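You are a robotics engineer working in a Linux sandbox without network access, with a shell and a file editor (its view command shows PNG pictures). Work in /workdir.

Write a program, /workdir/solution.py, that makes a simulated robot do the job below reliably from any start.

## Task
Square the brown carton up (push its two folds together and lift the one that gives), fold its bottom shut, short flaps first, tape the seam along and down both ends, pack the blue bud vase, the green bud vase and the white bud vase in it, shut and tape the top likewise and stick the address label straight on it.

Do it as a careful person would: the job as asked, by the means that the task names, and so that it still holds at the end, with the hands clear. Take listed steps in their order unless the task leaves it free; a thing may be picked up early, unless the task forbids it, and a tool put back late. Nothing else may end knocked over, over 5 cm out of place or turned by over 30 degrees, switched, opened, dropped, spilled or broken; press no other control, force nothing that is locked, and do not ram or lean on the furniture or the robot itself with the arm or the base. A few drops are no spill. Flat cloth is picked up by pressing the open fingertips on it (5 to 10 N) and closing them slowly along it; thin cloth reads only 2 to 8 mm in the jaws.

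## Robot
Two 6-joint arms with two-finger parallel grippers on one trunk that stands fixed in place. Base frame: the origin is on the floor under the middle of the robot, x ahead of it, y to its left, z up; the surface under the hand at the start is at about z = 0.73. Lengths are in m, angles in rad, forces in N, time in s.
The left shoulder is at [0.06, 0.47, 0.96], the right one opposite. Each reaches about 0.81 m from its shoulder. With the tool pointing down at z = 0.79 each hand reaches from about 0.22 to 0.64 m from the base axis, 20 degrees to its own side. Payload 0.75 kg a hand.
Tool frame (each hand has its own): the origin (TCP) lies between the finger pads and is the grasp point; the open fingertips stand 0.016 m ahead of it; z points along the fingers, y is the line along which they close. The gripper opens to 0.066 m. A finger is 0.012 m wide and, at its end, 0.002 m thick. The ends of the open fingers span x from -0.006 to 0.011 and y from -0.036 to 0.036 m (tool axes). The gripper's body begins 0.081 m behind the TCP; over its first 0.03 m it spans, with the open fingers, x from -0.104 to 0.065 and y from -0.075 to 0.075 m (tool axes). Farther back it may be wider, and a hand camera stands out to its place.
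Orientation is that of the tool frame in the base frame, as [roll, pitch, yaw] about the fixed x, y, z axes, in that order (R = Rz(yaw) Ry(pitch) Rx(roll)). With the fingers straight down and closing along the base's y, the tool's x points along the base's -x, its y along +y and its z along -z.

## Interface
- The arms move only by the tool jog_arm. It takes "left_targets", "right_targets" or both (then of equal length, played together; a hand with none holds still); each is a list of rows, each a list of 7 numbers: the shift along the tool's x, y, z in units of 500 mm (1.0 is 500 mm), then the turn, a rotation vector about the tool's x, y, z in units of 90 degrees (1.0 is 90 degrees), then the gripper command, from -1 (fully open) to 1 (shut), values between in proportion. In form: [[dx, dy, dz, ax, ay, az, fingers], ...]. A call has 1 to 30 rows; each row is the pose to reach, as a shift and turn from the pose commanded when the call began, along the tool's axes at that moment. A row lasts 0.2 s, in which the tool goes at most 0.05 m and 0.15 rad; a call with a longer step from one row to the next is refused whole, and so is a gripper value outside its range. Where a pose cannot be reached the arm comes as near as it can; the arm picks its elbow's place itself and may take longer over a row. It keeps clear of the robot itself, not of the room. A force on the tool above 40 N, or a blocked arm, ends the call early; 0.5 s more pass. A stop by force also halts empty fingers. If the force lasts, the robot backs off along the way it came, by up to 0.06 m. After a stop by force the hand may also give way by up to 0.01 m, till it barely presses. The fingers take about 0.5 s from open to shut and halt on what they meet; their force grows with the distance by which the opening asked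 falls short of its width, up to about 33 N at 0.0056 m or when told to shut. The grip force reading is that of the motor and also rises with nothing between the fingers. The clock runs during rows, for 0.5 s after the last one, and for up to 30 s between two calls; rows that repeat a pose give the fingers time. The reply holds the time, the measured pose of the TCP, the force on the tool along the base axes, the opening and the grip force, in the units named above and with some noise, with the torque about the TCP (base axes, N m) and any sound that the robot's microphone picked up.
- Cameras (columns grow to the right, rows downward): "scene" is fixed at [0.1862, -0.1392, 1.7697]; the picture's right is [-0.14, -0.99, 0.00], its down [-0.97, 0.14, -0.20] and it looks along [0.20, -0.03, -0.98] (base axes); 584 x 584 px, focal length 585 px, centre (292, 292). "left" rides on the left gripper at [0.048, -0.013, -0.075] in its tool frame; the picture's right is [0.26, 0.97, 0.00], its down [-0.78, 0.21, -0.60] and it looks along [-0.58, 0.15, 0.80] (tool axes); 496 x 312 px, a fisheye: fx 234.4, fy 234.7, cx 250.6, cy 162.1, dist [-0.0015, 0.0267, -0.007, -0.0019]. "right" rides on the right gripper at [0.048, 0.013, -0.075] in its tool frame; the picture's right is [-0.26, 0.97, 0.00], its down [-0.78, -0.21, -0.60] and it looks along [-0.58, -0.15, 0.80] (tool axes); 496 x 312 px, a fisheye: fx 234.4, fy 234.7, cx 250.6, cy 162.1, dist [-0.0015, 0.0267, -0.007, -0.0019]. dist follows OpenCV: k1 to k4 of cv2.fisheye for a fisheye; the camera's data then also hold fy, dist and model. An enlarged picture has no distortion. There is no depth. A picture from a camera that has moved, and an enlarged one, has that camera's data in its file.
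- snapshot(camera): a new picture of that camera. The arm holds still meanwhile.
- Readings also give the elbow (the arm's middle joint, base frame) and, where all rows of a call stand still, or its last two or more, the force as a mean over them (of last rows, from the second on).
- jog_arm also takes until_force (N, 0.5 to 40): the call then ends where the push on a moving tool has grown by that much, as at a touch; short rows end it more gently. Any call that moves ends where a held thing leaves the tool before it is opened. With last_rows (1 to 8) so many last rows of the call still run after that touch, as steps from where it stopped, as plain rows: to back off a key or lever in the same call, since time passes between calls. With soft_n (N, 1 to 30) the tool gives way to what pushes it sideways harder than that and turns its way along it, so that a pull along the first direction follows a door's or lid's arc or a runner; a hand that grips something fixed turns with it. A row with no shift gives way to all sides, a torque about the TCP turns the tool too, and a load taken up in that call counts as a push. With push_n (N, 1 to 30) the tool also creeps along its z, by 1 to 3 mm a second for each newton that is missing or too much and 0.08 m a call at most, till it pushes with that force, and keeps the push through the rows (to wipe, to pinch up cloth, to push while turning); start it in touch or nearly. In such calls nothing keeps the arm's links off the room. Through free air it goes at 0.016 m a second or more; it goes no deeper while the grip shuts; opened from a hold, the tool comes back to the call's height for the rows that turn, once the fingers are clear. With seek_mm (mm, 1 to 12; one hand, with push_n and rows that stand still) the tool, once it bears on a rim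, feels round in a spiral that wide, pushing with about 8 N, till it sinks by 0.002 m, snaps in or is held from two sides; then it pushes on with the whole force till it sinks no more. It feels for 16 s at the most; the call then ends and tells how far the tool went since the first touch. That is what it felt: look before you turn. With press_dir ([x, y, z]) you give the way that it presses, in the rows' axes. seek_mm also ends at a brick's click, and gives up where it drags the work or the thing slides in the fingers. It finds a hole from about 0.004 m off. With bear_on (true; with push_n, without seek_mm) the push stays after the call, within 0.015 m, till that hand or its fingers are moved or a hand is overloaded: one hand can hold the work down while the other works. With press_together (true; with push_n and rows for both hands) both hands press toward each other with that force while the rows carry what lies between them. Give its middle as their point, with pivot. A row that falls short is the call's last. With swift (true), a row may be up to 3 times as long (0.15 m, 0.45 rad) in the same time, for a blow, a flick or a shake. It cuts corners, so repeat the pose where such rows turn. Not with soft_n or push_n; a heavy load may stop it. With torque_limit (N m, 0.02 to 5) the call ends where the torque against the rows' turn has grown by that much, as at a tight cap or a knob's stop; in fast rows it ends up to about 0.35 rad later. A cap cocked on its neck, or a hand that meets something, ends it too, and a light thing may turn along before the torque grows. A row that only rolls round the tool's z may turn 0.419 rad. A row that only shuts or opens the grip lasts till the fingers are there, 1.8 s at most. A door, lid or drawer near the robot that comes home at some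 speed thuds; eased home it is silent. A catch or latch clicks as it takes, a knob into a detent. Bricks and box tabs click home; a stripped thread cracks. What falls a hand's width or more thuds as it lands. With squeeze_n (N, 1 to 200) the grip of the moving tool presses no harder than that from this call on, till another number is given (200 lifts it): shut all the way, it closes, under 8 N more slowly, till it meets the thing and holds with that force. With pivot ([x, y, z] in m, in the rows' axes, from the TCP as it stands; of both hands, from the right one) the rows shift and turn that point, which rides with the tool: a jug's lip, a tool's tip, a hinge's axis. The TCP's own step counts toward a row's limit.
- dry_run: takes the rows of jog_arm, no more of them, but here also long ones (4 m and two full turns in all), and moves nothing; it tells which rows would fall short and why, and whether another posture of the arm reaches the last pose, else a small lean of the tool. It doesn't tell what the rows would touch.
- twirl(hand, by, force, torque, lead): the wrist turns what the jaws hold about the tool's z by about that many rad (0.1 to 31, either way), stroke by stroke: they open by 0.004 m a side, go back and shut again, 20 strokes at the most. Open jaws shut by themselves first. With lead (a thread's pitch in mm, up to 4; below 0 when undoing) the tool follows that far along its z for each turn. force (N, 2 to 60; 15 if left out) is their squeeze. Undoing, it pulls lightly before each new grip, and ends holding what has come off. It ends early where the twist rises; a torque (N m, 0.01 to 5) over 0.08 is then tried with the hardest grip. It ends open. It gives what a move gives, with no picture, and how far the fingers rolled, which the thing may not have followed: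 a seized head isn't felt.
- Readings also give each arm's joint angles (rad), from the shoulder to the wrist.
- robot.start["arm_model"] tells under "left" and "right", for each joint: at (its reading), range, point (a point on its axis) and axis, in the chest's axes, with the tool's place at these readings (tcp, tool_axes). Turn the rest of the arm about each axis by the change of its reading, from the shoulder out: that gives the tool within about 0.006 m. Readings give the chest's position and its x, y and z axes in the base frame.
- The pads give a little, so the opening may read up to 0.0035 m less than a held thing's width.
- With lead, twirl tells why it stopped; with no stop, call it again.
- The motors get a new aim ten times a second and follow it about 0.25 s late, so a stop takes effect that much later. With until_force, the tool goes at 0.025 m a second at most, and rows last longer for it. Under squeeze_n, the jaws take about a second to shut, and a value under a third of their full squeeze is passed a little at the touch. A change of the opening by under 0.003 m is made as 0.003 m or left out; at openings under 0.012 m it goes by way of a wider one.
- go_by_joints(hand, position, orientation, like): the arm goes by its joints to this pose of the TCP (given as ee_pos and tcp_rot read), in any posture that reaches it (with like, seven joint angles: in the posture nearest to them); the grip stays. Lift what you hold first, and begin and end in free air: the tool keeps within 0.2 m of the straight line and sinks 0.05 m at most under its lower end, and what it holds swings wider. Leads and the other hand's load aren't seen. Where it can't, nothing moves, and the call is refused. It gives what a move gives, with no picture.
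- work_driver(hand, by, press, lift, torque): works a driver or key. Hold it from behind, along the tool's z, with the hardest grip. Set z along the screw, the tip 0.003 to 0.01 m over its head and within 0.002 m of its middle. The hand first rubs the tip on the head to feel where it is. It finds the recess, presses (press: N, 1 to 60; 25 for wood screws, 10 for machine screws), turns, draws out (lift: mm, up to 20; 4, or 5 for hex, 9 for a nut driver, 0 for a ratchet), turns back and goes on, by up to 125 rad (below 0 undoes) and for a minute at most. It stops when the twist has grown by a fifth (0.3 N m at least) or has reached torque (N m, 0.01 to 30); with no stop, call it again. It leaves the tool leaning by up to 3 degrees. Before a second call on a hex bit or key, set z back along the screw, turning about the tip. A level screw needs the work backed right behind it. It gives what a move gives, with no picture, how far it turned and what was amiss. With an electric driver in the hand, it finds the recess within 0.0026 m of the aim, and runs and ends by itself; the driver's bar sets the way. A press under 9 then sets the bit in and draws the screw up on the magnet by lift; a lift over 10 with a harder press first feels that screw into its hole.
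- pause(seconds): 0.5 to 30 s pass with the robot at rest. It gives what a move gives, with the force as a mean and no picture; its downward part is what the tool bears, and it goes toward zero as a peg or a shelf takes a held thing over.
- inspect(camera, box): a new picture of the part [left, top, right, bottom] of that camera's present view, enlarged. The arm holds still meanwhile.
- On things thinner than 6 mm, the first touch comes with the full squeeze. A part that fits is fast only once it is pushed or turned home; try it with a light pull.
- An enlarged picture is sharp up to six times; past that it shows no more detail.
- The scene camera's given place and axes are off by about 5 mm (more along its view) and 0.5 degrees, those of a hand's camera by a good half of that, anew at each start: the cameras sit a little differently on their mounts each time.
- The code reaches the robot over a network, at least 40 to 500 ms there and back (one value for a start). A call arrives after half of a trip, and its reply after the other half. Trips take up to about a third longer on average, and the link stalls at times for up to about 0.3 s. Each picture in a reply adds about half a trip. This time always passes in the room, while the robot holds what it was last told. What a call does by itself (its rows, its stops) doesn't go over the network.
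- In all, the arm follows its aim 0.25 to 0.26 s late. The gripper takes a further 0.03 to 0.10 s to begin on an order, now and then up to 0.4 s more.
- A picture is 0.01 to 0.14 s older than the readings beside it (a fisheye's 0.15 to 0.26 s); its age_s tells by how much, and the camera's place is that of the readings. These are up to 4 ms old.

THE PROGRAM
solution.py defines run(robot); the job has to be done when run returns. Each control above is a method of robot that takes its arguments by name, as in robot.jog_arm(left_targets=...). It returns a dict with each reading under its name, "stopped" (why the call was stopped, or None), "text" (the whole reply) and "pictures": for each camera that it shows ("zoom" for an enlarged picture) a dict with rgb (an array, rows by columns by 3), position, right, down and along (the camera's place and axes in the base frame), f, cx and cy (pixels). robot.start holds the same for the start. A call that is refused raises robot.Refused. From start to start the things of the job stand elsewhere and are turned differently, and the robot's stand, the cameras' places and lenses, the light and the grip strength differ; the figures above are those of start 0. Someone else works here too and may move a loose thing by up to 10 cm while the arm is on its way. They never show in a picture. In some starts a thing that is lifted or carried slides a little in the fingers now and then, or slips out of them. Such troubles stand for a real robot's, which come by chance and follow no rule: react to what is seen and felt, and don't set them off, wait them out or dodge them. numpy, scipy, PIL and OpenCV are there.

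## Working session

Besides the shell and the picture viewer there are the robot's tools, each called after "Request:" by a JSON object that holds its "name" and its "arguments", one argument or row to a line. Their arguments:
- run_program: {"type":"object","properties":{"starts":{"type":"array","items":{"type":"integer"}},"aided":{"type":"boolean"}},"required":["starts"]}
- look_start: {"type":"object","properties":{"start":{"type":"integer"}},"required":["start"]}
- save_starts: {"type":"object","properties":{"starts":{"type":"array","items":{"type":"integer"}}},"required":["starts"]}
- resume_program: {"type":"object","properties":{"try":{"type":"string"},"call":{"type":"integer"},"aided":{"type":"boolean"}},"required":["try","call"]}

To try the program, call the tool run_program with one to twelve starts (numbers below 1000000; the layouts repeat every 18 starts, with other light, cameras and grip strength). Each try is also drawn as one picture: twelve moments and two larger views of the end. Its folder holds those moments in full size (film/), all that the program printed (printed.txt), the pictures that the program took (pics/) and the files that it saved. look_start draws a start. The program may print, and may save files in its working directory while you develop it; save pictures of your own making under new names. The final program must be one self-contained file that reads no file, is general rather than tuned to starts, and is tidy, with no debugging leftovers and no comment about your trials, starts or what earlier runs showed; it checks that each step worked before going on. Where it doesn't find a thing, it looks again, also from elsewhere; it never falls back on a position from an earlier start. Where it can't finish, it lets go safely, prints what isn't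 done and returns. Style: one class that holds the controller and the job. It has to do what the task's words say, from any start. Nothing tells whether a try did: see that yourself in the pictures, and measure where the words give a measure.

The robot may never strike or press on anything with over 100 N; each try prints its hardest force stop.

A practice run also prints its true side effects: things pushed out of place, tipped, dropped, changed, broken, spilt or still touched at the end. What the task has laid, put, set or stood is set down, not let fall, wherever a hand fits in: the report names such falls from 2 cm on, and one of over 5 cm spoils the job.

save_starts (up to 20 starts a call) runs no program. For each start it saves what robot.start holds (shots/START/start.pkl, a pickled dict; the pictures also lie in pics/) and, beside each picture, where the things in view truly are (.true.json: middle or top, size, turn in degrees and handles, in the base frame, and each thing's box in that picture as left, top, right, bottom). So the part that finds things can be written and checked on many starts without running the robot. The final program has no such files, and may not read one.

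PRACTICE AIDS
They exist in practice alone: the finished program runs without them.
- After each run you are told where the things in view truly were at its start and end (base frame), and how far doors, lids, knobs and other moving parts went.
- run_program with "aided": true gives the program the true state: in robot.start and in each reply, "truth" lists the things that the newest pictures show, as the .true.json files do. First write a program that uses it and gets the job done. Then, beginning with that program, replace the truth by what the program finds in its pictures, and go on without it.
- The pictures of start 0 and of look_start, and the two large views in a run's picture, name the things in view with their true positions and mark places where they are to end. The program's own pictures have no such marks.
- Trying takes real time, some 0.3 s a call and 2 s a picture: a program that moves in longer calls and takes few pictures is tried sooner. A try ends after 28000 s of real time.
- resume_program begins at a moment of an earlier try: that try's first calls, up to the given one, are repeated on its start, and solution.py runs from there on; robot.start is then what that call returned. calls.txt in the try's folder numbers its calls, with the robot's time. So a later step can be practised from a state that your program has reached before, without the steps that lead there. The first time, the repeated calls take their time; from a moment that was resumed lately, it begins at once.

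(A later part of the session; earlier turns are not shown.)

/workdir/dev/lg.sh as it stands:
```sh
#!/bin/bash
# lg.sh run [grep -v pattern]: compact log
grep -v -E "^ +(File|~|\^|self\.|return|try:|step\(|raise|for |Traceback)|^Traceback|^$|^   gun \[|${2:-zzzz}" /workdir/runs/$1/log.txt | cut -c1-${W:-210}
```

Request:
{"name": "run_program", "arguments": {
  "starts": [3006,3007,3008,3009,3010,3011],
  "aided": true
}}

```text
start 3006: the program ran to its end; ended at 1381 s after 806 calls; force stops 0; side effects: none; picture: runs/093_start3006/film.png
truly, at the start (base frame, m): bud vase middle [0.402, -0.038, 0.777], turned -91.0 degrees; brown carton inside top [0.372, -0.23, 0.798], turned -92.0 degrees; bud vase middle [0.395, 0.058, 0.777], turned -91.0 degrees; bud vase middle [0.316, 0.006, 0.777], turned -91.0 degrees; address label middle [0.538, -0.045, 0.805], turned -74.0 degrees; brown carton back wall middle [0.409, -0.361, 0.74], turned to 178.0 degrees (shut 90.0, open 0.0); brown carton back top flap middle [0.49, -0.364, 0.74], turned to 0.0 degrees (shut 90.0, open 0.0); brown carton back bottom flap middle [0.327, -0.358, 0.74], turned to 0.0 degrees (shut 90.0, open 0.0); vase board middle [0.36, 0.01, 0.736], turned 89.0 degrees; brown carton left wall middle [0.415, -0.196, 0.738], turned to 2.0 degrees (shut 90.0, open 0.0); brown carton front top flap middle [0.495, -0.235, 0.732], turned to 0.0 degrees (shut 90.0, open 0.0); brown carton left top flap middle [0.493, -0.199, 0.738], turned to 0.0 degrees (shut 90.0, open 0.0); brown carton front bottom flap middle [0.333, -0.228, 0.732], turned to 0.0 degrees (shut 90.0, open 0.0); brown carton left bottom flap middle [0.338, -0.193, 0.738], turned to 0.0 degrees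 (shut 90.0, open 0.0); leaflet middle [0.759, -0.374, 0.863], turned -95.0 degrees; label feeder middle [0.569, -0.036, 0.767], turned -74.0 degrees
truly, at the end (base frame, m): brown carton middle [0.425, -0.156, 0.78], turned -39.0 degrees; address label middle [0.403, -0.187, 0.83], turned -128.0 degrees; brown carton left top flap middle [0.33, -0.165, 0.824], turned to 90.0 degrees (shut 90.0, open 0.0); brown carton back top flap middle [0.363, -0.235, 0.828], turned to 90.1 degrees (shut 90.0, open 0.0); brown carton left wall middle [0.304, -0.145, 0.78], turned to 89.4 degrees (shut 90.0, open 0.0); brown carton back wall middle [0.342, -0.261, 0.78], turned to 90.6 degrees (shut 90.0, open 0.0); brown carton front top flap middle [0.404, -0.182, 0.828], turned to 90.4 degrees (shut 90.0, open 0.0); brown carton right top flap middle [0.437, -0.252, 0.824], turned to 90.0 degrees (shut 90.0, open 0.0); brown carton right wall middle [0.463, -0.272, 0.78], turned to 89.4 degrees (shut 90.0, open 0.0); vase board middle [0.36, 0.01, 0.736], turned 89.0 degrees
truly, parts that move: brown carton back wall turns from 90 (shut) to 0 (open) degrees: 178 at the start, 45 to 178 on the way, 90.6 at the end; brown carton back top flap turns from 90 (shut) to 0 (open) degrees: 0 at the start, -27 to 90.4 on the way, 90.1 at the end; brown carton back bottom flap turns from 90 (shut) to 0 (open) degrees: 0 at the start, -30.7 to 90.5 on the way, 90 at the end; brown carton left wall turns from 90 (shut) to 0 (open) degrees: 2 at the start, 2 to 135 on the way, 89.4 at the end; brown carton front top flap turns from 90 (shut) to 0 (open) degrees: 0 at the start, -24.7 to 90.4 on the way, 90.4 at the end; brown carton left top flap turns from 90 (shut) to 0 (open) degrees: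 0 at the start, 0 to 137.7 on the way, 90 at the end; brown carton front bottom flap turns from 90 (shut) to 0 (open) degrees: 0 at the start, -23.8 to 90.5 on the way, 90 at the end; brown carton left bottom flap turns from 90 (shut) to 0 (open) degrees: 0 at the start, 0 to 138.1 on the way, 89.6 at the end
end 1380.3 calls 806 real 755 step 13

start 3007: the program ran to its end; ended at 1412 s after 887 calls; force stops 0; side effects: none; picture: runs/093_start3007/film.png
truly, at the start (base frame, m): bud vase middle [0.342, 0.189, 0.777], turned 94.0 degrees; brown carton inside top [0.432, -0.186, 0.798], turned -123.0 degrees; bud vase middle [0.357, 0.094, 0.777], turned 94.0 degrees; bud vase middle [0.431, 0.152, 0.777], turned 94.0 degrees; address label middle [0.561, 0.0, 0.805], turned -103.0 degrees; brown carton back wall middle [0.396, -0.317, 0.74], turned to 178.0 degrees (shut 90.0, open 0.0); brown carton left wall middle [0.487, -0.18, 0.738], turned to 2.0 degrees (shut 90.0, open 0.0); brown carton back bottom flap middle [0.328, -0.272, 0.74], turned to 0.0 degrees (shut 90.0, open 0.0); brown carton back top flap middle [0.464, -0.362, 0.74], turned to 0.0 degrees (shut 90.0, open 0.0); brown carton front bottom flap middle [0.4, -0.164, 0.732], turned to 0.0 degrees (shut 90.0, open 0.0); brown carton front top flap middle [0.535, -0.254, 0.732], turned to 0.0 degrees (shut 90.0, open 0.0); brown carton left bottom flap middle [0.422, -0.137, 0.738], turned to 0.0 degrees (shut 90.0, open 0.0); brown carton left top flap middle [0.552, -0.222, 0.738], turned to 0.0 degrees (shut 90.0, open 0.0); vase board middle [0.388, 0.144, 0.736], turned -86.0 degrees; red tape gun middle [0.514, -0.521, 0.759], turned -17.0 degrees;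 label feeder middle [0.592, -0.007, 0.767], turned -103.0 degrees
truly, at the end (base frame, m): brown carton middle [0.431, -0.12, 0.78], turned -37.0 degrees; address label middle [0.415, -0.151, 0.83], turned -127.0 degrees; brown carton back top flap middle [0.372, -0.202, 0.828], turned to 89.9 degrees (shut 90.0, open 0.0); brown carton left top flap middle [0.337, -0.132, 0.824], turned to 90.1 degrees (shut 90.0, open 0.0); brown carton back wall middle [0.352, -0.228, 0.78], turned to 91.1 degrees (shut 90.0, open 0.0); brown carton left wall middle [0.31, -0.112, 0.78], turned to 88.9 degrees (shut 90.0, open 0.0); brown carton front top flap middle [0.411, -0.147, 0.828], turned to 90.4 degrees (shut 90.0, open 0.0); brown carton right top flap middle [0.446, -0.216, 0.824], turned to 90.1 degrees (shut 90.0, open 0.0); brown carton left bottom flap middle [0.337, -0.132, 0.735], turned to 89.6 degrees (shut 90.0, open 0.0); vase board middle [0.386, 0.186, 0.736], turned -87.0 degrees; brown carton right wall middle [0.472, -0.236, 0.78], turned to 88.9 degrees (shut 90.0, open 0.0)
truly, parts that move: brown carton back wall turns from 90 (shut) to 0 (open) degrees: 178 at the start, 45 to 178 on the way, 91.1 at the end; brown carton left wall turns from 90 (shut) to 0 (open) degrees: 2 at the start, 2 to 135 on the way, 88.9 at the end; brown carton back bottom flap turns from 90 (shut) to 0 (open) degrees: 0 at the start, -23 to 90.4 on the way, 90 at the end; brown carton back top flap turns from 90 (shut) to 0 (open) degrees: 0 at the start, -22.4 to 90.4 on the way, 89.9 at the end; brown carton front bottom flap turns from 90 (shut) to 0 (open) degrees: 0 at the start, -25.3 to 90.4 on the way, 90 at the end; brown carton front top flap turns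 from 90 (shut) to 0 (open) degrees: 0 at the start, -26.5 to 90.4 on the way, 90.4 at the end; brown carton left bottom flap turns from 90 (shut) to 0 (open) degrees: 0 at the start, 0 to 141 on the way, 89.6 at the end; brown carton left top flap turns from 90 (shut) to 0 (open) degrees: 0 at the start, 0 to 139 on the way, 90.1 at the end
end 1411.8 calls 887 real 797 step 13

start 3008: the program ran to its end; ended at 608 s after 373 calls; force stops 0; side effects: vase board was pushed out of place; picture: runs/093_start3008/film.png
truly, at the start (base frame, m): brown carton middle [0.481, -0.206, 0.732], turned -89.0 degrees; bud vase middle [0.383, 0.098, 0.777], turned 88.0 degrees; brown carton inside top [0.439, -0.207, 0.798], turned -89.0 degrees; bud vase middle [0.388, 0.002, 0.777], turned 88.0 degrees; bud vase middle [0.467, 0.053, 0.777], turned 88.0 degrees; address label middle [0.594, 0.073, 0.805], turned -88.0 degrees; brown carton left bottom flap middle [0.403, -0.173, 0.738], turned to 0.0 degrees (shut 90.0, open 0.0); brown carton front bottom flap middle [0.4, -0.208, 0.732], turned to 0.0 degrees (shut 90.0, open 0.0); brown carton left wall middle [0.48, -0.171, 0.738], turned to 2.0 degrees (shut 90.0, open 0.0); brown carton back bottom flap middle [0.402, -0.338, 0.74], turned to 0.0 degrees (shut 90.0, open 0.0); brown carton back wall middle [0.484, -0.336, 0.74], turned to 178.0 degrees (shut 90.0, open 0.0); vase board middle [0.424, 0.049, 0.736], turned -92.0 degrees; brown carton left top flap middle [0.558, -0.169, 0.738], turned to 0.0 degrees (shut 90.0, open 0.0); brown carton front top flap middle [0.562, -0.204, 0.732], turned to 0.0 degrees (shut 90.0, open 0.0); brown carton back top flap middle [0.565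, -0.334, 0.74], turned to 0.0 degrees (shut 90.0, open 0.0); label feeder middle [0.626, 0.074, 0.767], turned -88.0 degrees
truly, at the end (base frame, m): brown carton middle [0.358, -0.21, 0.732], turned -84.0 degrees; bud vase middle [0.388, 0.197, 0.777], turned 87.0 degrees; brown carton inside top [0.316, -0.215, 0.798], turned -84.0 degrees; bud vase middle [0.391, 0.101, 0.777], turned 87.0 degrees; bud vase middle [0.472, 0.15, 0.777], turned 87.0 degrees; address label middle [0.594, 0.073, 0.805], turned -88.0 degrees; brown carton back bottom flap middle [0.291, -0.344, 0.766], turned to 0.0 degrees (shut 90.0, open 0.0); brown carton left bottom flap middle [0.277, -0.181, 0.751], turned to 0.0 degrees (shut 90.0, open 0.0); brown carton front bottom flap middle [0.277, -0.219, 0.732], turned to 0.2 degrees (shut 90.0, open 0.0); brown carton right bottom flap middle [0.299, -0.381, 0.747], turned to -0.1 degrees (shut 90.0, open 0.0); brown carton left wall middle [0.354, -0.173, 0.751], turned to 13.3 degrees (shut 90.0, open 0.0); brown carton back wall middle [0.372, -0.336, 0.766], turned to 166.7 degrees (shut 90.0, open 0.0); brown carton left top flap middle [0.431, -0.165, 0.751], turned to 0.0 degrees (shut 90.0, open 0.0); brown carton back top flap middle [0.452, -0.327, 0.766], turned to 0.0 degrees (shut 90.0, open 0.0); brown carton front top flap middle [0.439, -0.201, 0.732], turned to 0.1 degrees (shut 90.0, open 0.0); vase board middle [0.428, 0.148, 0.736], turned -93.0 degrees
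truly, parts that move: brown carton left bottom flap turns from 90 (shut) to 0 (open) degrees: 0 at the start, 0 to 0 on the way, 0 at the end; brown carton front bottom flap turns from 90 (shut) to 0 (open) degrees: 0 at the start, 0 to 0.2 on the way, 0.2 at the end; brown carton left wall turns from 90 (shut) to 0 (open) degrees: 2 at the start, 2 to 43.3 on the way, 13.3 at the end; brown carton back bottom flap turns from 90 (shut) to 0 (open) degrees: 0 at the start, 0 to 0 on the way, 0 at the end; brown carton back wall turns from 90 (shut) to 0 (open) degrees: 178 at the start, 136.7 to 178 on the way, 166.7 at the end; brown carton left top flap turns from 90 (shut) to 0 (open) degrees: 0 at the start, 0 to 0 on the way, 0 at the end; brown carton front top flap turns from 90 (shut) to 0 (open) degrees: 0 at the start, 0 to 0.1 on the way, 0.1 at the end; brown carton back top flap turns from 90 (shut) to 0 (open) degrees: 0 at the start, 0 to 0 on the way, 0 at the end
TROUBLE 1 call 224 <run_path>.Trouble: the flat carton could not be brought within reach
TROUBLE 1 call 316 <run_path>.Trouble: the left arm cannot reach a pose
TROUBLE 1 call 367 <run_path>.Trouble: the fold did not give
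end 607.1 calls 373 real 349 step 1

start 3009: the program ran to its end; ended at 1210 s after 709 calls; force stops 1, the hardest at 40 N; side effects: vase board was pushed out of place; picture: runs/093_start3009/film.png
truly, at the start (base frame, m): bud vase middle [0.38, 0.05, 0.777], turned 71.0 degrees; brown carton inside top [0.447, -0.243, 0.798], turned -109.0 degrees; bud vase middle [0.356, -0.044, 0.777], turned 71.0 degrees; bud vase middle [0.447, -0.019, 0.777], turned 71.0 degrees; address label middle [0.59, 0.018, 0.805], turned -110.0 degrees; vase board middle [0.405, -0.01, 0.736], turned -109.0 degrees; brown carton front bottom flap middle [0.41, -0.231, 0.732], turned to 0.0 degrees (shut 90.0, open 0.0); brown carton left bottom flap middle [0.425, -0.199, 0.738], turned to 0.0 degrees (shut 90.0, open 0.0); brown carton back bottom flap middle [0.368, -0.354, 0.74], turned to 0.0 degrees (shut 90.0, open 0.0); brown carton left wall middle [0.498, -0.224, 0.738], turned to 2.0 degrees (shut 90.0, open 0.0); brown carton back wall middle [0.445, -0.38, 0.74], turned to 178.0 degrees (shut 90.0, open 0.0); brown carton left top flap middle [0.572, -0.249, 0.738], turned to 0.0 degrees (shut 90.0, open 0.0); brown carton front top flap middle [0.564, -0.283, 0.732], turned to 0.0 degrees (shut 90.0, open 0.0); brown carton back top flap middle [0.522, -0.406, 0.74], turned to 0.0 degrees (shut 90.0, open 0.0); label feeder middle [0.62, 0.007, 0.767], turned -110.0 degrees
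truly, at the end (base frame, m): brown carton middle [0.362, -0.235, 0.844], turned -39.0 degrees; bud vase middle [0.409, 0.124, 0.777], turned 70.0 degrees; brown carton inside top [0.404, -0.183, 0.886], turned -39.0 degrees; bud vase middle [0.383, 0.031, 0.777], turned 70.0 degrees; bud vase middle [0.474, 0.054, 0.777], turned 70.0 degrees; address label middle [0.59, 0.018, 0.805], turned -110.0 degrees; brown carton left bottom flap middle [0.351, -0.142, 0.888], turned to 90.0 degrees (shut 90.0, open 0.0); brown carton front bottom flap middle [0.383, -0.209, 0.892], turned to 90.3 degrees (shut 90.0, open 0.0); brown carton left wall middle [0.326, -0.12, 0.844], turned to 88.1 degrees (shut 90.0, open 0.0); brown carton back bottom flap middle [0.428, -0.159, 0.892], turned to 90.4 degrees (shut 90.0, open 0.0); brown carton front top flap middle [0.362, -0.235, 0.763], turned to 0.6 degrees (shut 90.0, open 0.0); brown carton left top flap middle [0.326, -0.12, 0.767], turned to 0.0 degrees (shut 90.0, open 0.0); brown carton right bottom flap middle [0.46, -0.227, 0.888], turned to 90.3 degrees (shut 90.0, open 0.0); brown carton back wall middle [0.449, -0.133, 0.844], turned to 91.9 degrees (shut 90.0, open 0.0); brown carton right wall middle [0.485, -0.248, 0.844], turned to 88.1 degrees (shut 90.0, open 0.0); brown carton right top flap middle [0.485, -0.248, 0.767], turned to 0.0 degrees (shut 90.0, open 0.0)
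truly, parts that move: brown carton front bottom flap turns from 90 (shut) to 0 (open) degrees: 0 at the start, -27 to 90.4 on the way, 90.3 at the end; brown carton left bottom flap turns from 90 (shut) to 0 (open) degrees: 0 at the start, 0 to 141.6 on the way, 90 at the end; brown carton back bottom flap turns from 90 (shut) to 0 (open) degrees: 0 at the start, -22.8 to 90.4 on the way, 90.4 at the end; brown carton left wall turns from 90 (shut) to 0 (open) degrees: 2 at the start, 2 to 135 on the way, 88.1 at the end; brown carton back wall turns from 90 (shut) to 0 (open) degrees: 178 at the start, 45 to 178 on the way, 91.9 at the end; brown carton left top flap turns from 90 (shut) to 0 (open) degrees: 0 at the start, 0 to 0 on the way, 0 at the end; brown carton front top flap turns from 90 (shut) to 0 (open) degrees: 0 at the start, 0 to 2.1 on the way, 0.6 at the end; brown carton back top flap turns from 90 (shut) to 0 (open) degrees: 0 at the start, -0.6 to 0.8 on the way, 0.6 at the end
TROUBLE 1 call 166 <run_path>.Trouble: the fold did not give
TROUBLE 5 call 520 <run_path>.Trouble: the tape does not cover the seam and both ends
TROUBLE 5 call 579 <run_path>.Trouble: the tape has torn
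TROUBLE 5 call 705 <run_path>.Trouble: the tape does not cover the seam and both ends
end 1210.0 calls 709 real 665 step 5

start 3010: the program ran to its end; ended at 1341 s after 817 calls; force stops 0; side effects: none; picture: runs/093_start3010/film.png
truly, at the start (base frame, m): brown carton middle [0.471, -0.28, 0.732], turned -113.0 degrees; bud vase middle [0.444, 0.028, 0.777], turned 8.0 degrees; brown carton inside top [0.432, -0.264, 0.798], turned -113.0 degrees; bud vase middle [0.35, 0.006, 0.777], turned 8.0 degrees; bud vase middle [0.414, -0.064, 0.777], turned 8.0 degrees; address label middle [0.581, -0.046, 0.805], turned -61.0 degrees; vase board middle [0.403, -0.022, 0.736], turned -172.0 degrees; brown carton back wall middle [0.421, -0.4, 0.74], turned to 178.0 degrees (shut 90.0, open 0.0); brown carton left wall middle [0.485, -0.248, 0.738], turned to 2.0 degrees (shut 90.0, open 0.0); brown carton front top flap middle [0.546, -0.312, 0.732], turned to 0.0 degrees (shut 90.0, open 0.0); brown carton back top flap middle [0.496, -0.432, 0.74], turned to 0.0 degrees (shut 90.0, open 0.0); brown carton left top flap middle [0.556, -0.278, 0.738], turned to 0.0 degrees (shut 90.0, open 0.0); brown carton front bottom flap middle [0.396, -0.249, 0.732], turned to 0.0 degrees (shut 90.0, open 0.0); brown carton left bottom flap middle [0.414, -0.218, 0.738], turned to 0.0 degrees (shut 90.0, open 0.0); brown carton back bottom flap middle [0.346, -0.369, 0.74], turned to 0.0 degrees (shut 90.0, open 0.0); label feeder middle [0.609, -0.03, 0.767], turned -61.0 degrees
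truly, at the end (base frame, m): brown carton middle [0.427, -0.157, 0.78], turned -37.0 degrees; address label middle [0.408, -0.189, 0.83], turned -127.0 degrees; brown carton left top flap middle [0.333, -0.169, 0.824], turned to 90.0 degrees (shut 90.0, open 0.0); brown carton back top flap middle [0.368, -0.238, 0.828], turned to 89.8 degrees (shut 90.0, open 0.0); brown carton left wall middle [0.306, -0.149, 0.78], turned to 89.1 degrees (shut 90.0, open 0.0); brown carton back wall middle [0.348, -0.264, 0.78], turned to 90.9 degrees (shut 90.0, open 0.0); brown carton front top flap middle [0.407, -0.183, 0.828], turned to 90.4 degrees (shut 90.0, open 0.0); brown carton left bottom flap middle [0.333, -0.169, 0.735], turned to 89.6 degrees (shut 90.0, open 0.0); brown carton right top flap middle [0.442, -0.252, 0.824], turned to 90.0 degrees (shut 90.0, open 0.0); brown carton front bottom flap middle [0.407, -0.183, 0.732], turned to 90.0 degrees (shut 90.0, open 0.0); brown carton right wall middle [0.468, -0.272, 0.78], turned to 89.1 degrees (shut 90.0, open 0.0); vase board middle [0.397, 0.019, 0.736], turned -172.0 degrees
truly, parts that move: brown carton back wall turns from 90 (shut) to 0 (open) degrees: 178 at the start, 45 to 178 on the way, 90.9 at the end; brown carton left wall turns from 90 (shut) to 0 (open) degrees: 2 at the start, 2 to 135 on the way, 89.1 at the end; brown carton front top flap turns from 90 (shut) to 0 (open) degrees: 0 at the start, -26.6 to 90.4 on the way, 90.4 at the end; brown carton back top flap turns from 90 (shut) to 0 (open) degrees: 0 at the start, -22.1 to 90.4 on the way, 89.8 at the end; brown carton left top flap turns from 90 (shut) to 0 (open) degrees: 0 at the start, 0 to 139.3 on the way, 90 at the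 end; brown carton front bottom flap turns from 90 (shut) to 0 (open) degrees: 0 at the start, -23.7 to 90.4 on the way, 90 at the end; brown carton left bottom flap turns from 90 (shut) to 0 (open) degrees: 0 at the start, 0 to 139.9 on the way, 89.6 at the end; brown carton back bottom flap turns from 90 (shut) to 0 (open) degrees: 0 at the start, -26.6 to 90.4 on the way, 90 at the end
end 1340.9 calls 817 real 768 step 13

start 3011: the program ran to its end; ended at 644 s after 405 calls; force stops 4, the hardest at 54 N; side effects: parcel gun is still touched; picture: runs/093_start3011/film.png
truly, at the start (base frame, m): brown carton middle [0.392, -0.125, 0.732], turned -96.0 degrees; bud vase middle [0.446, 0.205, 0.777], turned -15.0 degrees; brown carton inside top [0.351, -0.121, 0.798], turned -96.0 degrees; bud vase middle [0.352, 0.222, 0.777], turned -15.0 degrees; bud vase middle [0.383, 0.133, 0.777], turned -15.0 degrees; address label middle [0.551, 0.175, 0.805], turned -91.0 degrees; brown carton left bottom flap middle [0.319, -0.082, 0.738], turned to 0.0 degrees (shut 90.0, open 0.0); brown carton left wall middle [0.396, -0.09, 0.738], turned to 2.0 degrees (shut 90.0, open 0.0); brown carton front bottom flap middle [0.312, -0.116, 0.732], turned to 0.0 degrees (shut 90.0, open 0.0); brown carton left top flap middle [0.473, -0.099, 0.738], turned to 0.0 degrees (shut 90.0, open 0.0); brown carton front top flap middle [0.473, -0.134, 0.732], turned to 0.0 degrees (shut 90.0, open 0.0); brown carton back bottom flap middle [0.297, -0.245, 0.74], turned to 0.0 degrees (shut 90.0, open 0.0); brown carton back wall middle [0.378, -0.254, 0.74], turned to 178.0 degrees (shut 90.0, open 0.0); vase board middle [0.389, 0.176, 0.736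], turned 165.0 degrees; brown carton back top flap middle [0.459, -0.264, 0.74], turned to 0.0 degrees (shut 90.0, open 0.0); label feeder middle [0.583, 0.174, 0.767], turned -91.0 degrees
truly, at the end (base frame, m): brown carton middle [0.348, -0.231, 0.844], turned -36.0 degrees; bud vase middle [0.446, 0.205, 0.777], turned -15.0 degrees; brown carton inside top [0.388, -0.177, 0.886], turned -36.0 degrees; bud vase middle [0.352, 0.222, 0.777], turned -15.0 degrees; bud vase middle [0.383, 0.133, 0.777], turned -15.0 degrees; address label middle [0.551, 0.175, 0.805], turned -91.0 degrees; red tape gun middle [0.449, -0.416, 0.77], turned -18.0 degrees; brown carton back bottom flap middle [0.409, -0.151, 0.892], turned to 90.3 degrees (shut 90.0, open 0.0); brown carton back wall middle [0.428, -0.124, 0.844], turned to 90.9 degrees (shut 90.0, open 0.0); brown carton left bottom flap middle [0.333, -0.138, 0.888], turned to 90.0 degrees (shut 90.0, open 0.0); brown carton right top flap middle [0.47, -0.238, 0.767], turned to 0.0 degrees (shut 90.0, open 0.0); brown carton front top flap middle [0.349, -0.231, 0.763], turned to 1.2 degrees (shut 90.0, open 0.0); brown carton right wall middle [0.471, -0.238, 0.844], turned to 89.1 degrees (shut 90.0, open 0.0); brown carton right bottom flap middle [0.444, -0.218, 0.888], turned to 90.0 degrees (shut 90.0, open 0.0); brown carton front bottom flap middle [0.368, -0.204, 0.892], turned to 90.3 degrees (shut 90.0, open 0.0); brown carton left wall middle [0.306, -0.118, 0.844], turned to 89.1 degrees (shut 90.0, open 0.0)
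truly, parts that move: brown carton left bottom flap turns from 90 (shut) to 0 (open) degrees: 0 at the start, 0 to 139 on the way, 90 at the end; brown carton left wall turns from 90 (shut) to 0 (open) degrees: 2 at the start, 2 to 135 on the way, 89.1 at the end; brown carton front bottom flap turns from 90 (shut) to 0 (open) degrees: 0 at the start, -26.2 to 90.4 on the way, 90.3 at the end; brown carton left top flap turns from 90 (shut) to 0 (open) degrees: 0 at the start, 0 to 0 on the way, -0 at the end; brown carton front top flap turns from 90 (shut) to 0 (open) degrees: 0 at the start, -0.1 to 2.2 on the way, 1.2 at the end; brown carton back bottom flap turns from 90 (shut) to 0 (open) degrees: 0 at the start, -25.7 to 90.4 on the way, 90.3 at the end; brown carton back wall turns from 90 (shut) to 0 (open) degrees: 178 at the start, 45 to 178 on the way, 90.9 at the end; brown carton back top flap turns from 90 (shut) to 0 (open) degrees: 0 at the start, -1.1 to 1.6 on the way, -0.3 at the end
TROUBLE 5 call 394 at 50 N (the readings are from after the stop); the commanded pose is now the measured one
^^^^^^^^^^^^^^^^^
  File "solution.py", line 1102, in glide
    self.play(self.in_short_rows(orders), grips)
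    ~~~~~~~~~^^^^^^^^^^^^^^^^^^^^^^^^^^^^^^^^^^^
  File "solution.py", line 2083, in play
    super().play(orders, *a, **k); self.jot(orders, 'jog')
    ~~~~~~~~~~~~^^^^^^^^^^^^^^^^^
  File "solution.py", line 1081, in play
    raise Trouble('an arm was stopped: ' + str(reply['stopped']))
<run_path>.Trouble: an arm was stopped: stopped in row 3 (right hand): the force on the tool passed its limit at 54 N (the readings are from after the stop); the commanded pose is now the measured one

end 643.7 calls 405 real 365 step 5
```

```bash
cd /workdir; dev/lg.sh 093_start3008 | grep -v MARK | cut -c1-330 | head -70
```

```text
STEP 0 looking round
 [92] after: bbf=0.0 btf=0.0 bw=178.0 fbf=0.0 ftf=0.0 lbf=0.0 ltf=0.0 lw=2.0 box [ 0.482 -0.259  0.711] yaw -88.5 z [1.   0.02 0.  ]
STEP 1 squaring the carton
   dragged [ 478.872 -272.332  -89.329] [ 364. -264.  -78.] [ 3.266  1.274 -3.444] 0.013794498802908606
   dragged [ 367.266 -262.726  -81.444] [ 364. -264.  -78.] [ 2.672  1.252 -3.007] 0.013794498802908606
   dragged [ 366.672 -262.748  -81.007] [ 364. -264.  -78.] [ 5.871  3.286 -2.659] 0.013794498802908606
   dragged [ 369.871 -260.714  -80.659] [ 364. -264.  -78.] [ 3.056  2.76  -1.851] 0.013794498802908606
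Trouble with squaring the carton: the flat carton could not be brought within reach.
TROUBLE 1 call 224 <run_path>.Trouble: the flat carton could not be brought within reach
<run_path>.Trouble: the flat carton could not be brought within reach
   l [0.176 0.254 0.983] e[-1  3  0] F[ 2 -3  0] r [ 0.18  -0.26   0.986] e[ 0 -1  1] F[5 8 4]
 [341] trouble: bbf=0.0 btf=0.0 bw=178.0 fbf=0.1 ftf=0.1 lbf=0.0 ltf=0.0 lw=2.0 rbf=-0.0 rw=2.0 box [ 0.37  -0.258  0.731] yaw -83.1 z [ 0.97  0.19 -0.13]
  things [('bud vase', [0.384, 0.146, 0.777], 0), ('bud vase', [0.39, 0.05, 0.777], 0), ('bud vase', [0.469, 0.101, 0.777], 0), ('address label', [0.594, 0.073, 0.805], 0)]
   dragged [ 367.044 -261.337  -79.844] [ 352. -258.  -87.] [4.984 2.681 2.408] 0.027008096768997503
   touch [-0.103  0.     0.   ] [0.231 0.001 0.01 ]
   36 [-0.104  0.002  0.   ] [ 0.204 -0.002  0.082] 0.31836369741655074
Trouble with squaring the carton: the left arm cannot reach a pose.
TROUBLE 1 call 316 <run_path>.Trouble: the left arm cannot reach a pose
<run_path>.Trouble: the left arm cannot reach a pose
   l [ 0.344 -0.087  0.732] e[ 2  2 -2] F[-8 22 10] r [ 0.364 -0.362  0.825] e[-2 -1  3] F[ -1 -16   1]
 [506] trouble: bbf=0.0 btf=0.0 bw=143.0 fbf=0.2 ftf=0.1 lbf=0.0 ltf=0.0 lw=37.0 rbf=-0.0 rtf=-0.0 box [ 0.359 -0.238  0.77 ] yaw -85.2 z [ 1.    0.08 -0.  ]
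  things [('bud vase', [0.388, 0.197, 0.777], 0), ('bud vase', [0.391, 0.101, 0.777], 0), ('bud vase', [0.472, 0.15, 0.777], 0), ('address label', [0.594, 0.073, 0.805], 0)]
   touch [-0.102 -0.001  0.001] [ 0.229 -0.001  0.009]
   36 [-0.102 -0.001 -0.   ] [ 0.192 -0.005  0.079] 0.3050024607624141
Trouble with squaring the carton: the fold did not give.
TROUBLE 1 call 367 <run_path>.Trouble: the fold did not give
<run_path>.Trouble: the fold did not give
   l [ 0.338 -0.085  0.832] e[0 0 0] F[ 0 -1 -6] r [ 0.371 -0.409  0.844] e[ 0 -2  1] F[ 0  0 -7]
 [598] trouble: bbf=0.0 btf=0.0 bw=166.7 fbf=0.2 lbf=0.0 ltf=0.0 lw=13.3 rbf=-0.1 rtf=-0.1 rw=13.3 box [ 0.365 -0.277  0.744] yaw -87.6 z [ 0.99  0.08 -0.12]
  things [('bud vase', [0.388, 0.197, 0.777], 0), ('bud vase', [0.391, 0.101, 0.777], 0), ('bud vase', [0.472, 0.15, 0.777], 0), ('address label', [0.594, 0.073, 0.805], 0)]
 [607] after: bbf=0.0 btf=0.0 bw=166.7 fbf=0.2 ftf=0.1 lbf=0.0 ltf=0.0 lw=13.3 rbf=-0.1 rw=13.3 box [ 0.364 -0.272  0.745] yaw -86.0 z [ 0.99  0.11 -0.09]
Not done: squaring the carton, standing the carton, spreading the bottom flaps, folding the short bottom flaps, shutting and taping the bottom, turning the carton over, spreading the top flaps, packing the blue
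end 607.1 calls 373 real 349 step 1
```

View /workdir/runs/093_start3008/film.png

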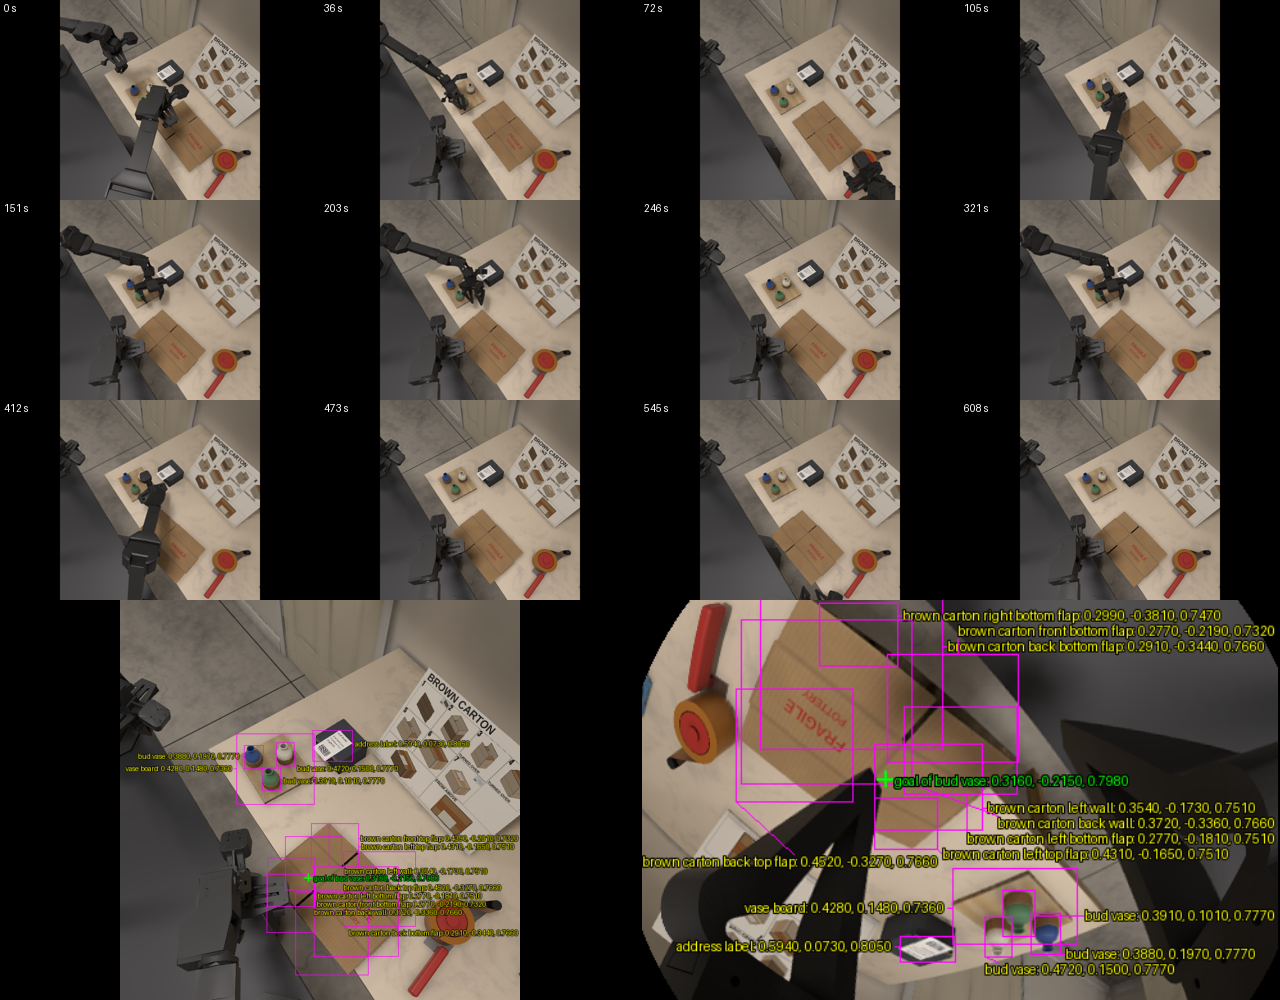

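```bash
cd /workdir; dev/lg.sh 093_start3009 | grep -v -E "MARK|vases|still|slip" | cut -c1-260 | head -60
```

```text
STEP 0 looking round
 [84] after: bbf=0.0 btf=0.0 bw=178.0 fbf=0.0 ftf=0.0 lbf=0.0 ltf=0.0 lw=2.0 rw=2.0 box [ 0.467 -0.315  0.725] yaw -109.1 z [ 0.95 -0.32 -0.  ]
STEP 1 squaring the carton
   dragged [ 473.736 -321.301 -108.781] [ 364. -306.  -75.] [-2.118  1.36   1.248] 0.010061770850831356
   dragged [ 361.882 -304.64   -73.752] [ 364. -306.  -75.] [-1.204  0.655  0.348] 0.010061770850831356
   touch [-0.103 -0.     0.015] [0.229 0.001 0.021]
   36 [-0.099 -0.001  0.017] [ 0.184 -0.008  0.087] 0.2903558998066827
Trouble with squaring the carton: the fold did not give.
TROUBLE 1 call 166 <run_path>.Trouble: the fold did not give
<run_path>.Trouble: the fold did not give
   l [ 0.317 -0.136  0.864] e[ 0 -1 17] F[-2  4 -7] r [ 0.399 -0.445  0.862] e[-1  1 12] F[ 0  0 -9]
 [243] trouble: bbf=0.0 btf=0.0 bw=178.0 fbf=0.1 ftf=0.1 lbf=0.0 ltf=0.0 lw=2.0 box [ 0.354 -0.291  0.711] yaw -74.6 z [0.96 0.26 0.  ]
  things [('bud vase', [0.394, 0.086, 0.777], 0), ('bud vase', [0.369, -0.007, 0.777], 0), ('bud vase', [0.46, 0.017, 0.777], 0), ('address label', [0.59, 0.018, 0.805], 0), ('red tape gun', [0.47, -0.57, 0.759
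   dragged [ 362.386 -305.264  -74.609] [ 370. -294.  -78.] [ 1.744 -0.446  0.602] 0.01499895011225233
   touch [-0.103  0.001  0.001] [ 0.228 -0.001  0.008]
   36 [-0.103  0.001  0.001] [ 0.2   -0.002  0.082] 0.3134456000476591
   tube [ 0.355 -0.234] [-77.009  92.032] 0.8010899182561307
 [456] after: bbf=0.0 btf=0.0 bw=87.8 fbf=0.2 lbf=0.0 ltf=0.0 lw=92.2 rbf=0.0 rtf=0.0 rw=92.2 box [ 0.351 -0.232  0.799] yaw -77.0 z [ 0.97  0.23 -0.  ]
STEP 2 standing the carton
   site [ 0.41  -0.185  2.478] [0.029 0.026 0.047 0.038 0.038 0.029 0.039 0.022 0.029 0.026 0.038 0.023 0.038 0.032 0.039]
   pinch 0.004 [np.float64(0.0013232694147237046), np.float64(-0.010521291043608062)]
   box [ 0.406 -0.185] [141.033  90.415  -0.778  -1.49    2.78   -2.47 ] 0.834307992202729
 [491] after: bbf=-4.3 btf=0.4 bw=90.0 fbf=0.2 ftf=1.2 lbf=0.0 ltf=0.0 lw=90.0 rbf=0.0 rw=90.0 box [ 0.401 -0.183  0.844] yaw -39.1 z [-0.  0. -1.]
STEP 3 spreading the bottom flaps
   box [ 0.406 -0.185] [141.105  90.323  -0.774  -1.561   2.664  -2.379] 0.836852207293666
  spread l [ 0.44  -0.09   0.936] e[-10  -6   1] F[  6 -28   2] r [ 0.318 -0.244  0.937] e[-1  1  2] F[16 12  2]
 [528] after: bbf=-10.3 btf=0.5 bw=89.0 fbf=-12.3 ftf=1.1 lbf=0.0 ltf=0.0 lw=91.0 rbf=0.0 rw=91.0 box [ 0.402 -0.181  0.844] yaw -39.9 z [ 0.  0. -1.]
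STEP 4 folding the short bottom flaps
   box [ 0.407 -0.183] [139.924  91.32   -0.686 -13.612   2.504  -9.244] 0.8051724137931034
  short l [ 0.364 -0.144  0.88 ] e[ 1  2 -3] F[ 2 -6  6] r [ 0.453 -0.223  0.882] e[ 2 -4 -1] F[3 0 8]
  tuck l [ 0.363 -0.143  0.874] e[ 0  3 -8] F[0 2 4] r [ 0.47  -0.236  0.849] e[-4  0 -6] F[2 2 8]
  tuck l [ 0.291 -0.044  0.975] e[ 0  2 -1] F[  2 -10  -2] r [ 0.334 -0.121  0.848] e[ 1 -4 -7] F[2 1 7]
   box [ 0.393 -0.164] [139.305  88.021  88.959 -12.547  87.824  -8.69 ] 0.7208872458410351
 [655] after: bbf=-10.2 btf=0.5 bw=92.0 fbf=-12.2 ftf=1.0 lbf=85.5 ltf=0.0 lw=88.0 rbf=90.3 rw=88.0 box [ 0.387 -0.162  0.844] yaw -41.0 z [-0. -0. -1.]
STEP 5 shutting and taping the bottom
   box [ 0.393 -0.165] [139.457  87.834  89.825 -13.57   87.709  -8.706] 0.7107750472589792
   box [ 0.41  -0.188] [143.574  87.075  89.957 -13.429  88.625  -8.993] 0.8019417475728156
  long l [ 0.401 -0.162  0.9  ] e[-3 -1  3] F[ 4 -6 12] r [ 0.387 -0.189  0.901] e[ 2 -1  4] F[ 2  1 14]
  two l [ 0.377 -0.166  0.9  ] e[-3  2  3] F[ 13 -18   8] r [ 0.386 -0.188  0.9  ] e[1 0 3] F[ 0  0 14]
  held l [ 0.375 -0.163  0.9  ] e[-4  4  3] F[  6 -11  13] r [ 0.357 -0.23   0.964] e[ 2 -1 -3] F[ 8  7 -2]
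   gun q [-0.403  0.053  2.398  1.387  0.229  1.473] [-0.403  0.492  2.406  2.614  0.46   0.194] 0.14903142716896856
   gun near [4.076 1.688 0.535] 1.0 58
   handle 0.0224
  aside l [ 0.418 -0.133  0.9  ] e[-1 -1  3] F[ 11 -14  20] r [ 0.441 -0.183  1.082] e[-4  3 -1] F[ 5  2 -5]
   >> 489 ['heard: snap']
   tape [np.True_, False, True]
Trouble with shutting and taping the bottom: the tape does not cover the seam and both ends.
TROUBLE 5 call 520 <run_path>.Trouble: the tape does not cover the seam and both ends
<run_path>.Trouble: the tape does not cover the seam and both ends
   l [0.164 0.248 0.984] e[-1  1 -1] F[ 2 -7  0] r [ 0.177 -0.245  0.984] e[ 0  0 -1] F[ 6 10  1]
 [884] trouble: bbf=90.4 btf=-0.1 bw=91.9 fbf=90.3 ftf=1.4 lbf=90.0 ltf=0.0 lw=88.1 rbf=90.3 rw=88.1 box [ 0.405 -0.185  0.844] yaw -39.4 z [-0. -0. -1.]
  things [('bud vase', [0.409, 0.124, 0.777], 0), ('bud vase', [0.383, 0.031, 0.777], 0), ('bud vase', [0.474, 0.054, 0.777], 0), ('address label', [0.59, 0.018, 0.805], 0)]
   box [ 0.41  -0.187] [141.289  88.277  89.946  88.455  89.465  86.095] 0.6815144766146993
  long l [ 0.398 -0.163  0.9  ] e[-5 -1  3] F[ 6 -7 13] r [ 0.383 -0.189  0.901] e[ 0 -1  4] F[-5 -4 16]
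  two l [ 0.376 -0.166  0.9  ] e[-4  2  3] F[ 12 -19   7] r [ 0.383 -0.188  0.9  ] e[0 0 3] F[-4 -1 16]
  held l [ 0.372 -0.164  0.9  ] e[-7  3  3] F[  9 -14  15] r [ 0.352 -0.227  0.966] e[ 0  1 -1] F[ 9  5 -2]
   gun q [-0.405  0.046  2.408  1.407  0.215  1.47 ] [-0.405  0.489  2.417  2.652  0.464  0.175] 0.13499762695663226
   gun near [3.705 1.186 0.495] 1.0 58
   handle 0.0224
   >> 579 ['heard: snap, rip']
```

```bash
cd /workdir; dev/lg.sh 093_start3011 | grep -v -E "vases|still" | cut -c1-330 | sed -n '/STEP 5/,$p' | head -50; grep -h -E "touch|  36|dragged|tube|pinch" runs/093*/log.txt | cut -c1-150
```

```text
STEP 5 shutting and taping the bottom
   box [ 0.373 -0.16 ] [140.657  89.211  89.436 -12.628  85.158 -10.278] 0.8846153846153846
   box [ 0.388 -0.18 ] [144.792  87.534  89.997 -11.596  84.387 -10.67 ] 0.9221014492753623
  long l [ 0.38  -0.155  0.898] e[-1  0  1] F[ 3 -4 13] r [ 0.364 -0.183  0.899] e[ 1 -1  2] F[-6 -4 14]
  two l [ 0.354 -0.161  0.899] e[-4  1  2] F[  9 -16   8] r [ 0.364 -0.182  0.898] e[1 0 1] F[-2 -2 14]
  held l [ 0.352 -0.158  0.898] e[-6  4  2] F[  6 -11  13] r [ 0.335 -0.223  0.968] e[1 1 1] F[ 8  7 -1]
   gun q [ 0.352 -0.005  2.476 -1.344  0.395 -1.292] [ 0.352  0.472  2.485 -2.328  0.542 -0.213] 0.3119084619909143
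   gun near [ 0.556 -0.307  0.183] 0.9821428571428571 55
   handle 0.022
   slip [ 2.816 -0.794 -0.504] [-0.133 -9.987 -0.049] 0.9761904761904762
   slip [-0.396 -0.149 -0.333] [-0.06  -0.03   0.031] 0.9761904761904762
   slip [1.151 0.53  0.858] [ 0.139  0.421 -0.166] 0.9761904761904762
   slip [ 0.071 -0.306 -0.82 ] [-0.014 -0.539 -0.044] 0.9761904761904762
  aside l [ 0.395 -0.125  0.899] e[-1  1  2] F[ 2 -1 18] r [ 0.42  -0.177  1.08 ] e[-3  2  0] F[ 5  2 -1]
   slip [ 0.057 -0.564  0.383] [-0.012 -0.138 -0.022] 1.0
   >> 380 ['heard: snap']
   slip [3.225 0.001 2.297] [-0.274 -3.627  0.489] 0.7804878048780488
   >> 389 ['stopped in row 8 (right hand): the force on the tool passed its limit at 51 N (the readings are from after the stop); the commanded pose is now the me']
   >> 392 ['stopped in row 3 (right hand): the force on the tool passed its limit at 50 N (the readings are from after the stop); the commanded pose is now the me']
Trouble with shutting and taping the bottom: an arm was stopped: stopped in row 3 (right hand): the force on the tool passed its limit at 50 N (the readings are from after the stop); the commanded pose is now t
TROUBLE 5 call 394 at 50 N (the readings are from after the stop); the commanded pose is now the measured one
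    super().play(orders, *a, **k); self.jot(orders, 'jog')
<run_path>.Trouble: an arm was stopped: stopped in row 3 (right hand): the force on the tool passed its limit at 50 N (the readings are from after the stop); the commanded pose is now the measured one
   l [ 0.449 -0.047  0.982] e[1 3 5] F[ 1  0 -3] r [ 0.416 -0.43   0.747] e[-2 -5 -6] F[ -1  -3 -10]
 [632] trouble: bbf=90.3 btf=-0.3 bw=90.9 fbf=90.3 ftf=1.2 lbf=90.0 lw=89.1 rbf=90.0 rw=89.1 box [ 0.388 -0.178  0.844] yaw -36.4 z [ 0.  0. -1.]
  things [('bud vase', [0.446, 0.205, 0.777], 0), ('bud vase', [0.352, 0.222, 0.777], 0), ('bud vase', [0.383, 0.133, 0.777], 0), ('address label', [0.551, 0.175, 0.805], 0), ('red tape gun', [0.447, -0.42, 0.7
   >> 399 ['stopped in row 8 (right hand): the force on the tool passed its limit at 52 N (the readings are from after the stop); the commanded pose is now the me']
   >> 402 ['stopped in row 3 (right hand): the force on the tool passed its limit at 54 N (the readings are from after the stop); the commanded pose is now the me']
 [644] after: bbf=90.3 btf=-0.3 bw=90.9 fbf=90.3 ftf=1.2 lbf=90.0 lw=89.1 rbf=90.0 rw=89.1 box [ 0.388 -0.178  0.844] yaw -36.4 z [ 0.  0. -1.]
^^^^^^^^^^^^^^^^^
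    super().play(orders, *a, **k); self.jot(orders, 'jog')
<run_path>.Trouble: an arm was stopped: stopped in row 3 (right hand): the force on the tool passed its limit at 54 N (the readings are from after the stop); the commanded pose is now the measured one
end 643.7 calls 405 real 365 step 5
   dragged [ 412.422 -298.327  -92.373] [ 352. -336.  -78.] [ 1.672  1.919 -0.471] 0.00550978179588885
   touch [-0.102  0.     0.001] [ 0.229 -0.001  0.01 ]
   36 [-0.102 -0.    -0.   ] [ 0.202 -0.003  0.083] 0.3153094501847234
   tube [ 0.337 -0.271] [-78.987  91.667] 0.7493606138107417
   pinch 0.0032 [np.float64(0.025261295318708223), np.float64(-0.017822270849962643)]
   tube [ 0.4   -0.194] [-35.504  91.387] 0.7874015748031497
   pinch 0.0032 [np.float64(-0.011497131060120803), np.float64(0.027947549378230126)]
   dragged [ 433.762 -260.889 -123.327] [ 418. -222.  -78.] [ 2.47   5.206 -6.503] 0.023402803509015954
   dragged [ 420.47  -216.794  -84.503] [ 418. -222.  -78.] [-1.586  1.129  0.121] 0.023402803509015954
   touch [-0.102 -0.001  0.001] [ 0.229 -0.     0.009]
   36 [-0.103 -0.001 -0.001] [ 0.202 -0.001  0.083] 0.316157625986461
   tube [ 0.403 -0.16 ] [-77.46   91.609] 0.8694638694638694
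   pinch 0.0032 [np.float64(0.017582441847244692), np.float64(-0.010497423422472752)]
   tube [ 0.41  -0.157] [-34.622  92.306] 0.8609112709832134
   pinch 0.0032 [np.float64(-0.010993291953340334), np.float64(0.0224281909307913)]
   dragged [ 478.872 -272.332  -89.329] [ 364. -264.  -78.] [ 3.266  1.274 -3.444] 0.013794498802908606
   dragged [ 367.266 -262.726  -81.444] [ 364. -264.  -78.] [ 2.672  1.252 -3.007] 0.013794498802908606
   dragged [ 366.672 -262.748  -81.007] [ 364. -264.  -78.] [ 5.871  3.286 -2.659] 0.013794498802908606
   dragged [ 369.871 -260.714  -80.659] [ 364. -264.  -78.] [ 3.056  2.76  -1.851] 0.013794498802908606
   dragged [ 367.044 -261.337  -79.844] [ 352. -258.  -87.] [4.984 2.681 2.408] 0.027008096768997503
   touch [-0.103  0.     0.   ] [0.231 0.001 0.01 ]
   36 [-0.104  0.002  0.   ] [ 0.204 -0.002  0.082] 0.31836369741655074
   touch [-0.102 -0.001  0.001] [ 0.229 -0.001  0.009]
   36 [-0.102 -0.001 -0.   ] [ 0.192 -0.005  0.079] 0.3050024607624141
   dragged [ 473.736 -321.301 -108.781] [ 364. -306.  -75.] [-2.118  1.36   1.248] 0.010061770850831356
   dragged [ 361.882 -304.64   -73.752] [ 364. -306.  -75.] [-1.204  0.655  0.348] 0.010061770850831356
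   touch [-0.103 -0.     0.015] [0.229 0.001 0.021]
   36 [-0.099 -0.001  0.017] [ 0.184 -0.008  0.087] 0.2903558998066827
   dragged [ 362.386 -305.264  -74.609] [ 370. -294.  -78.] [ 1.744 -0.446  0.602] 0.01499895011225233
   touch [-0.103  0.001  0.001] [ 0.228 -0.001  0.008]
   36 [-0.103  0.001  0.001] [ 0.2   -0.002  0.082] 0.3134456000476591
   tube [ 0.355 -0.234] [-77.009  92.032] 0.8010899182561307
   pinch 0.004 [np.float64(0.0013232694147237046), np.float64(-0.010521291043608062)]
   dragged [ 444.993 -341.255 -112.949] [ 364. -324.  -75.] [ 0.179 -0.333 -3.583] 0.008154076688445314
   touch [-0.101  0.001  0.002] [0.23  0.    0.009]
   36 [-0.102  0.001  0.   ] [ 0.202 -0.004  0.083] 0.3150386906942954
   tube [ 0.351 -0.265] [-79.105  92.054] 0.8292682926829268
   pinch 0.0032 [np.float64(0.027161897598370288), np.float64(-0.010923091200513869)]
   tube [ 0.404 -0.191] [-35.543  92.384] 0.7955112219451371
   pinch 0.0032 [np.float64(-0.011488462976042736), np.float64(0.027502195020008918)]
   dragged [ 398.084 -202.399  -97.608] [ 442. -162.  -99.] [-6.191 10.851  0.781] 0.007887090008384494
   dragged [ 435.809 -151.149  -98.219] [ 442. -162.  -99.] [-3.202  2.667  0.628] 0.007887090008384494
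   touch [-0.102  0.001  0.002] [ 0.229 -0.001  0.008]
   36 [-0.107  0.006  0.002] [ 0.199 -0.001  0.08 ] 0.31535630618790705
   tube [ 0.445 -0.098] [-97.948  91.835] 0.9316628701594533
   pinch 0.0036 [np.float64(0.017582441847244692), np.float64(-0.010497423422472752)]
```

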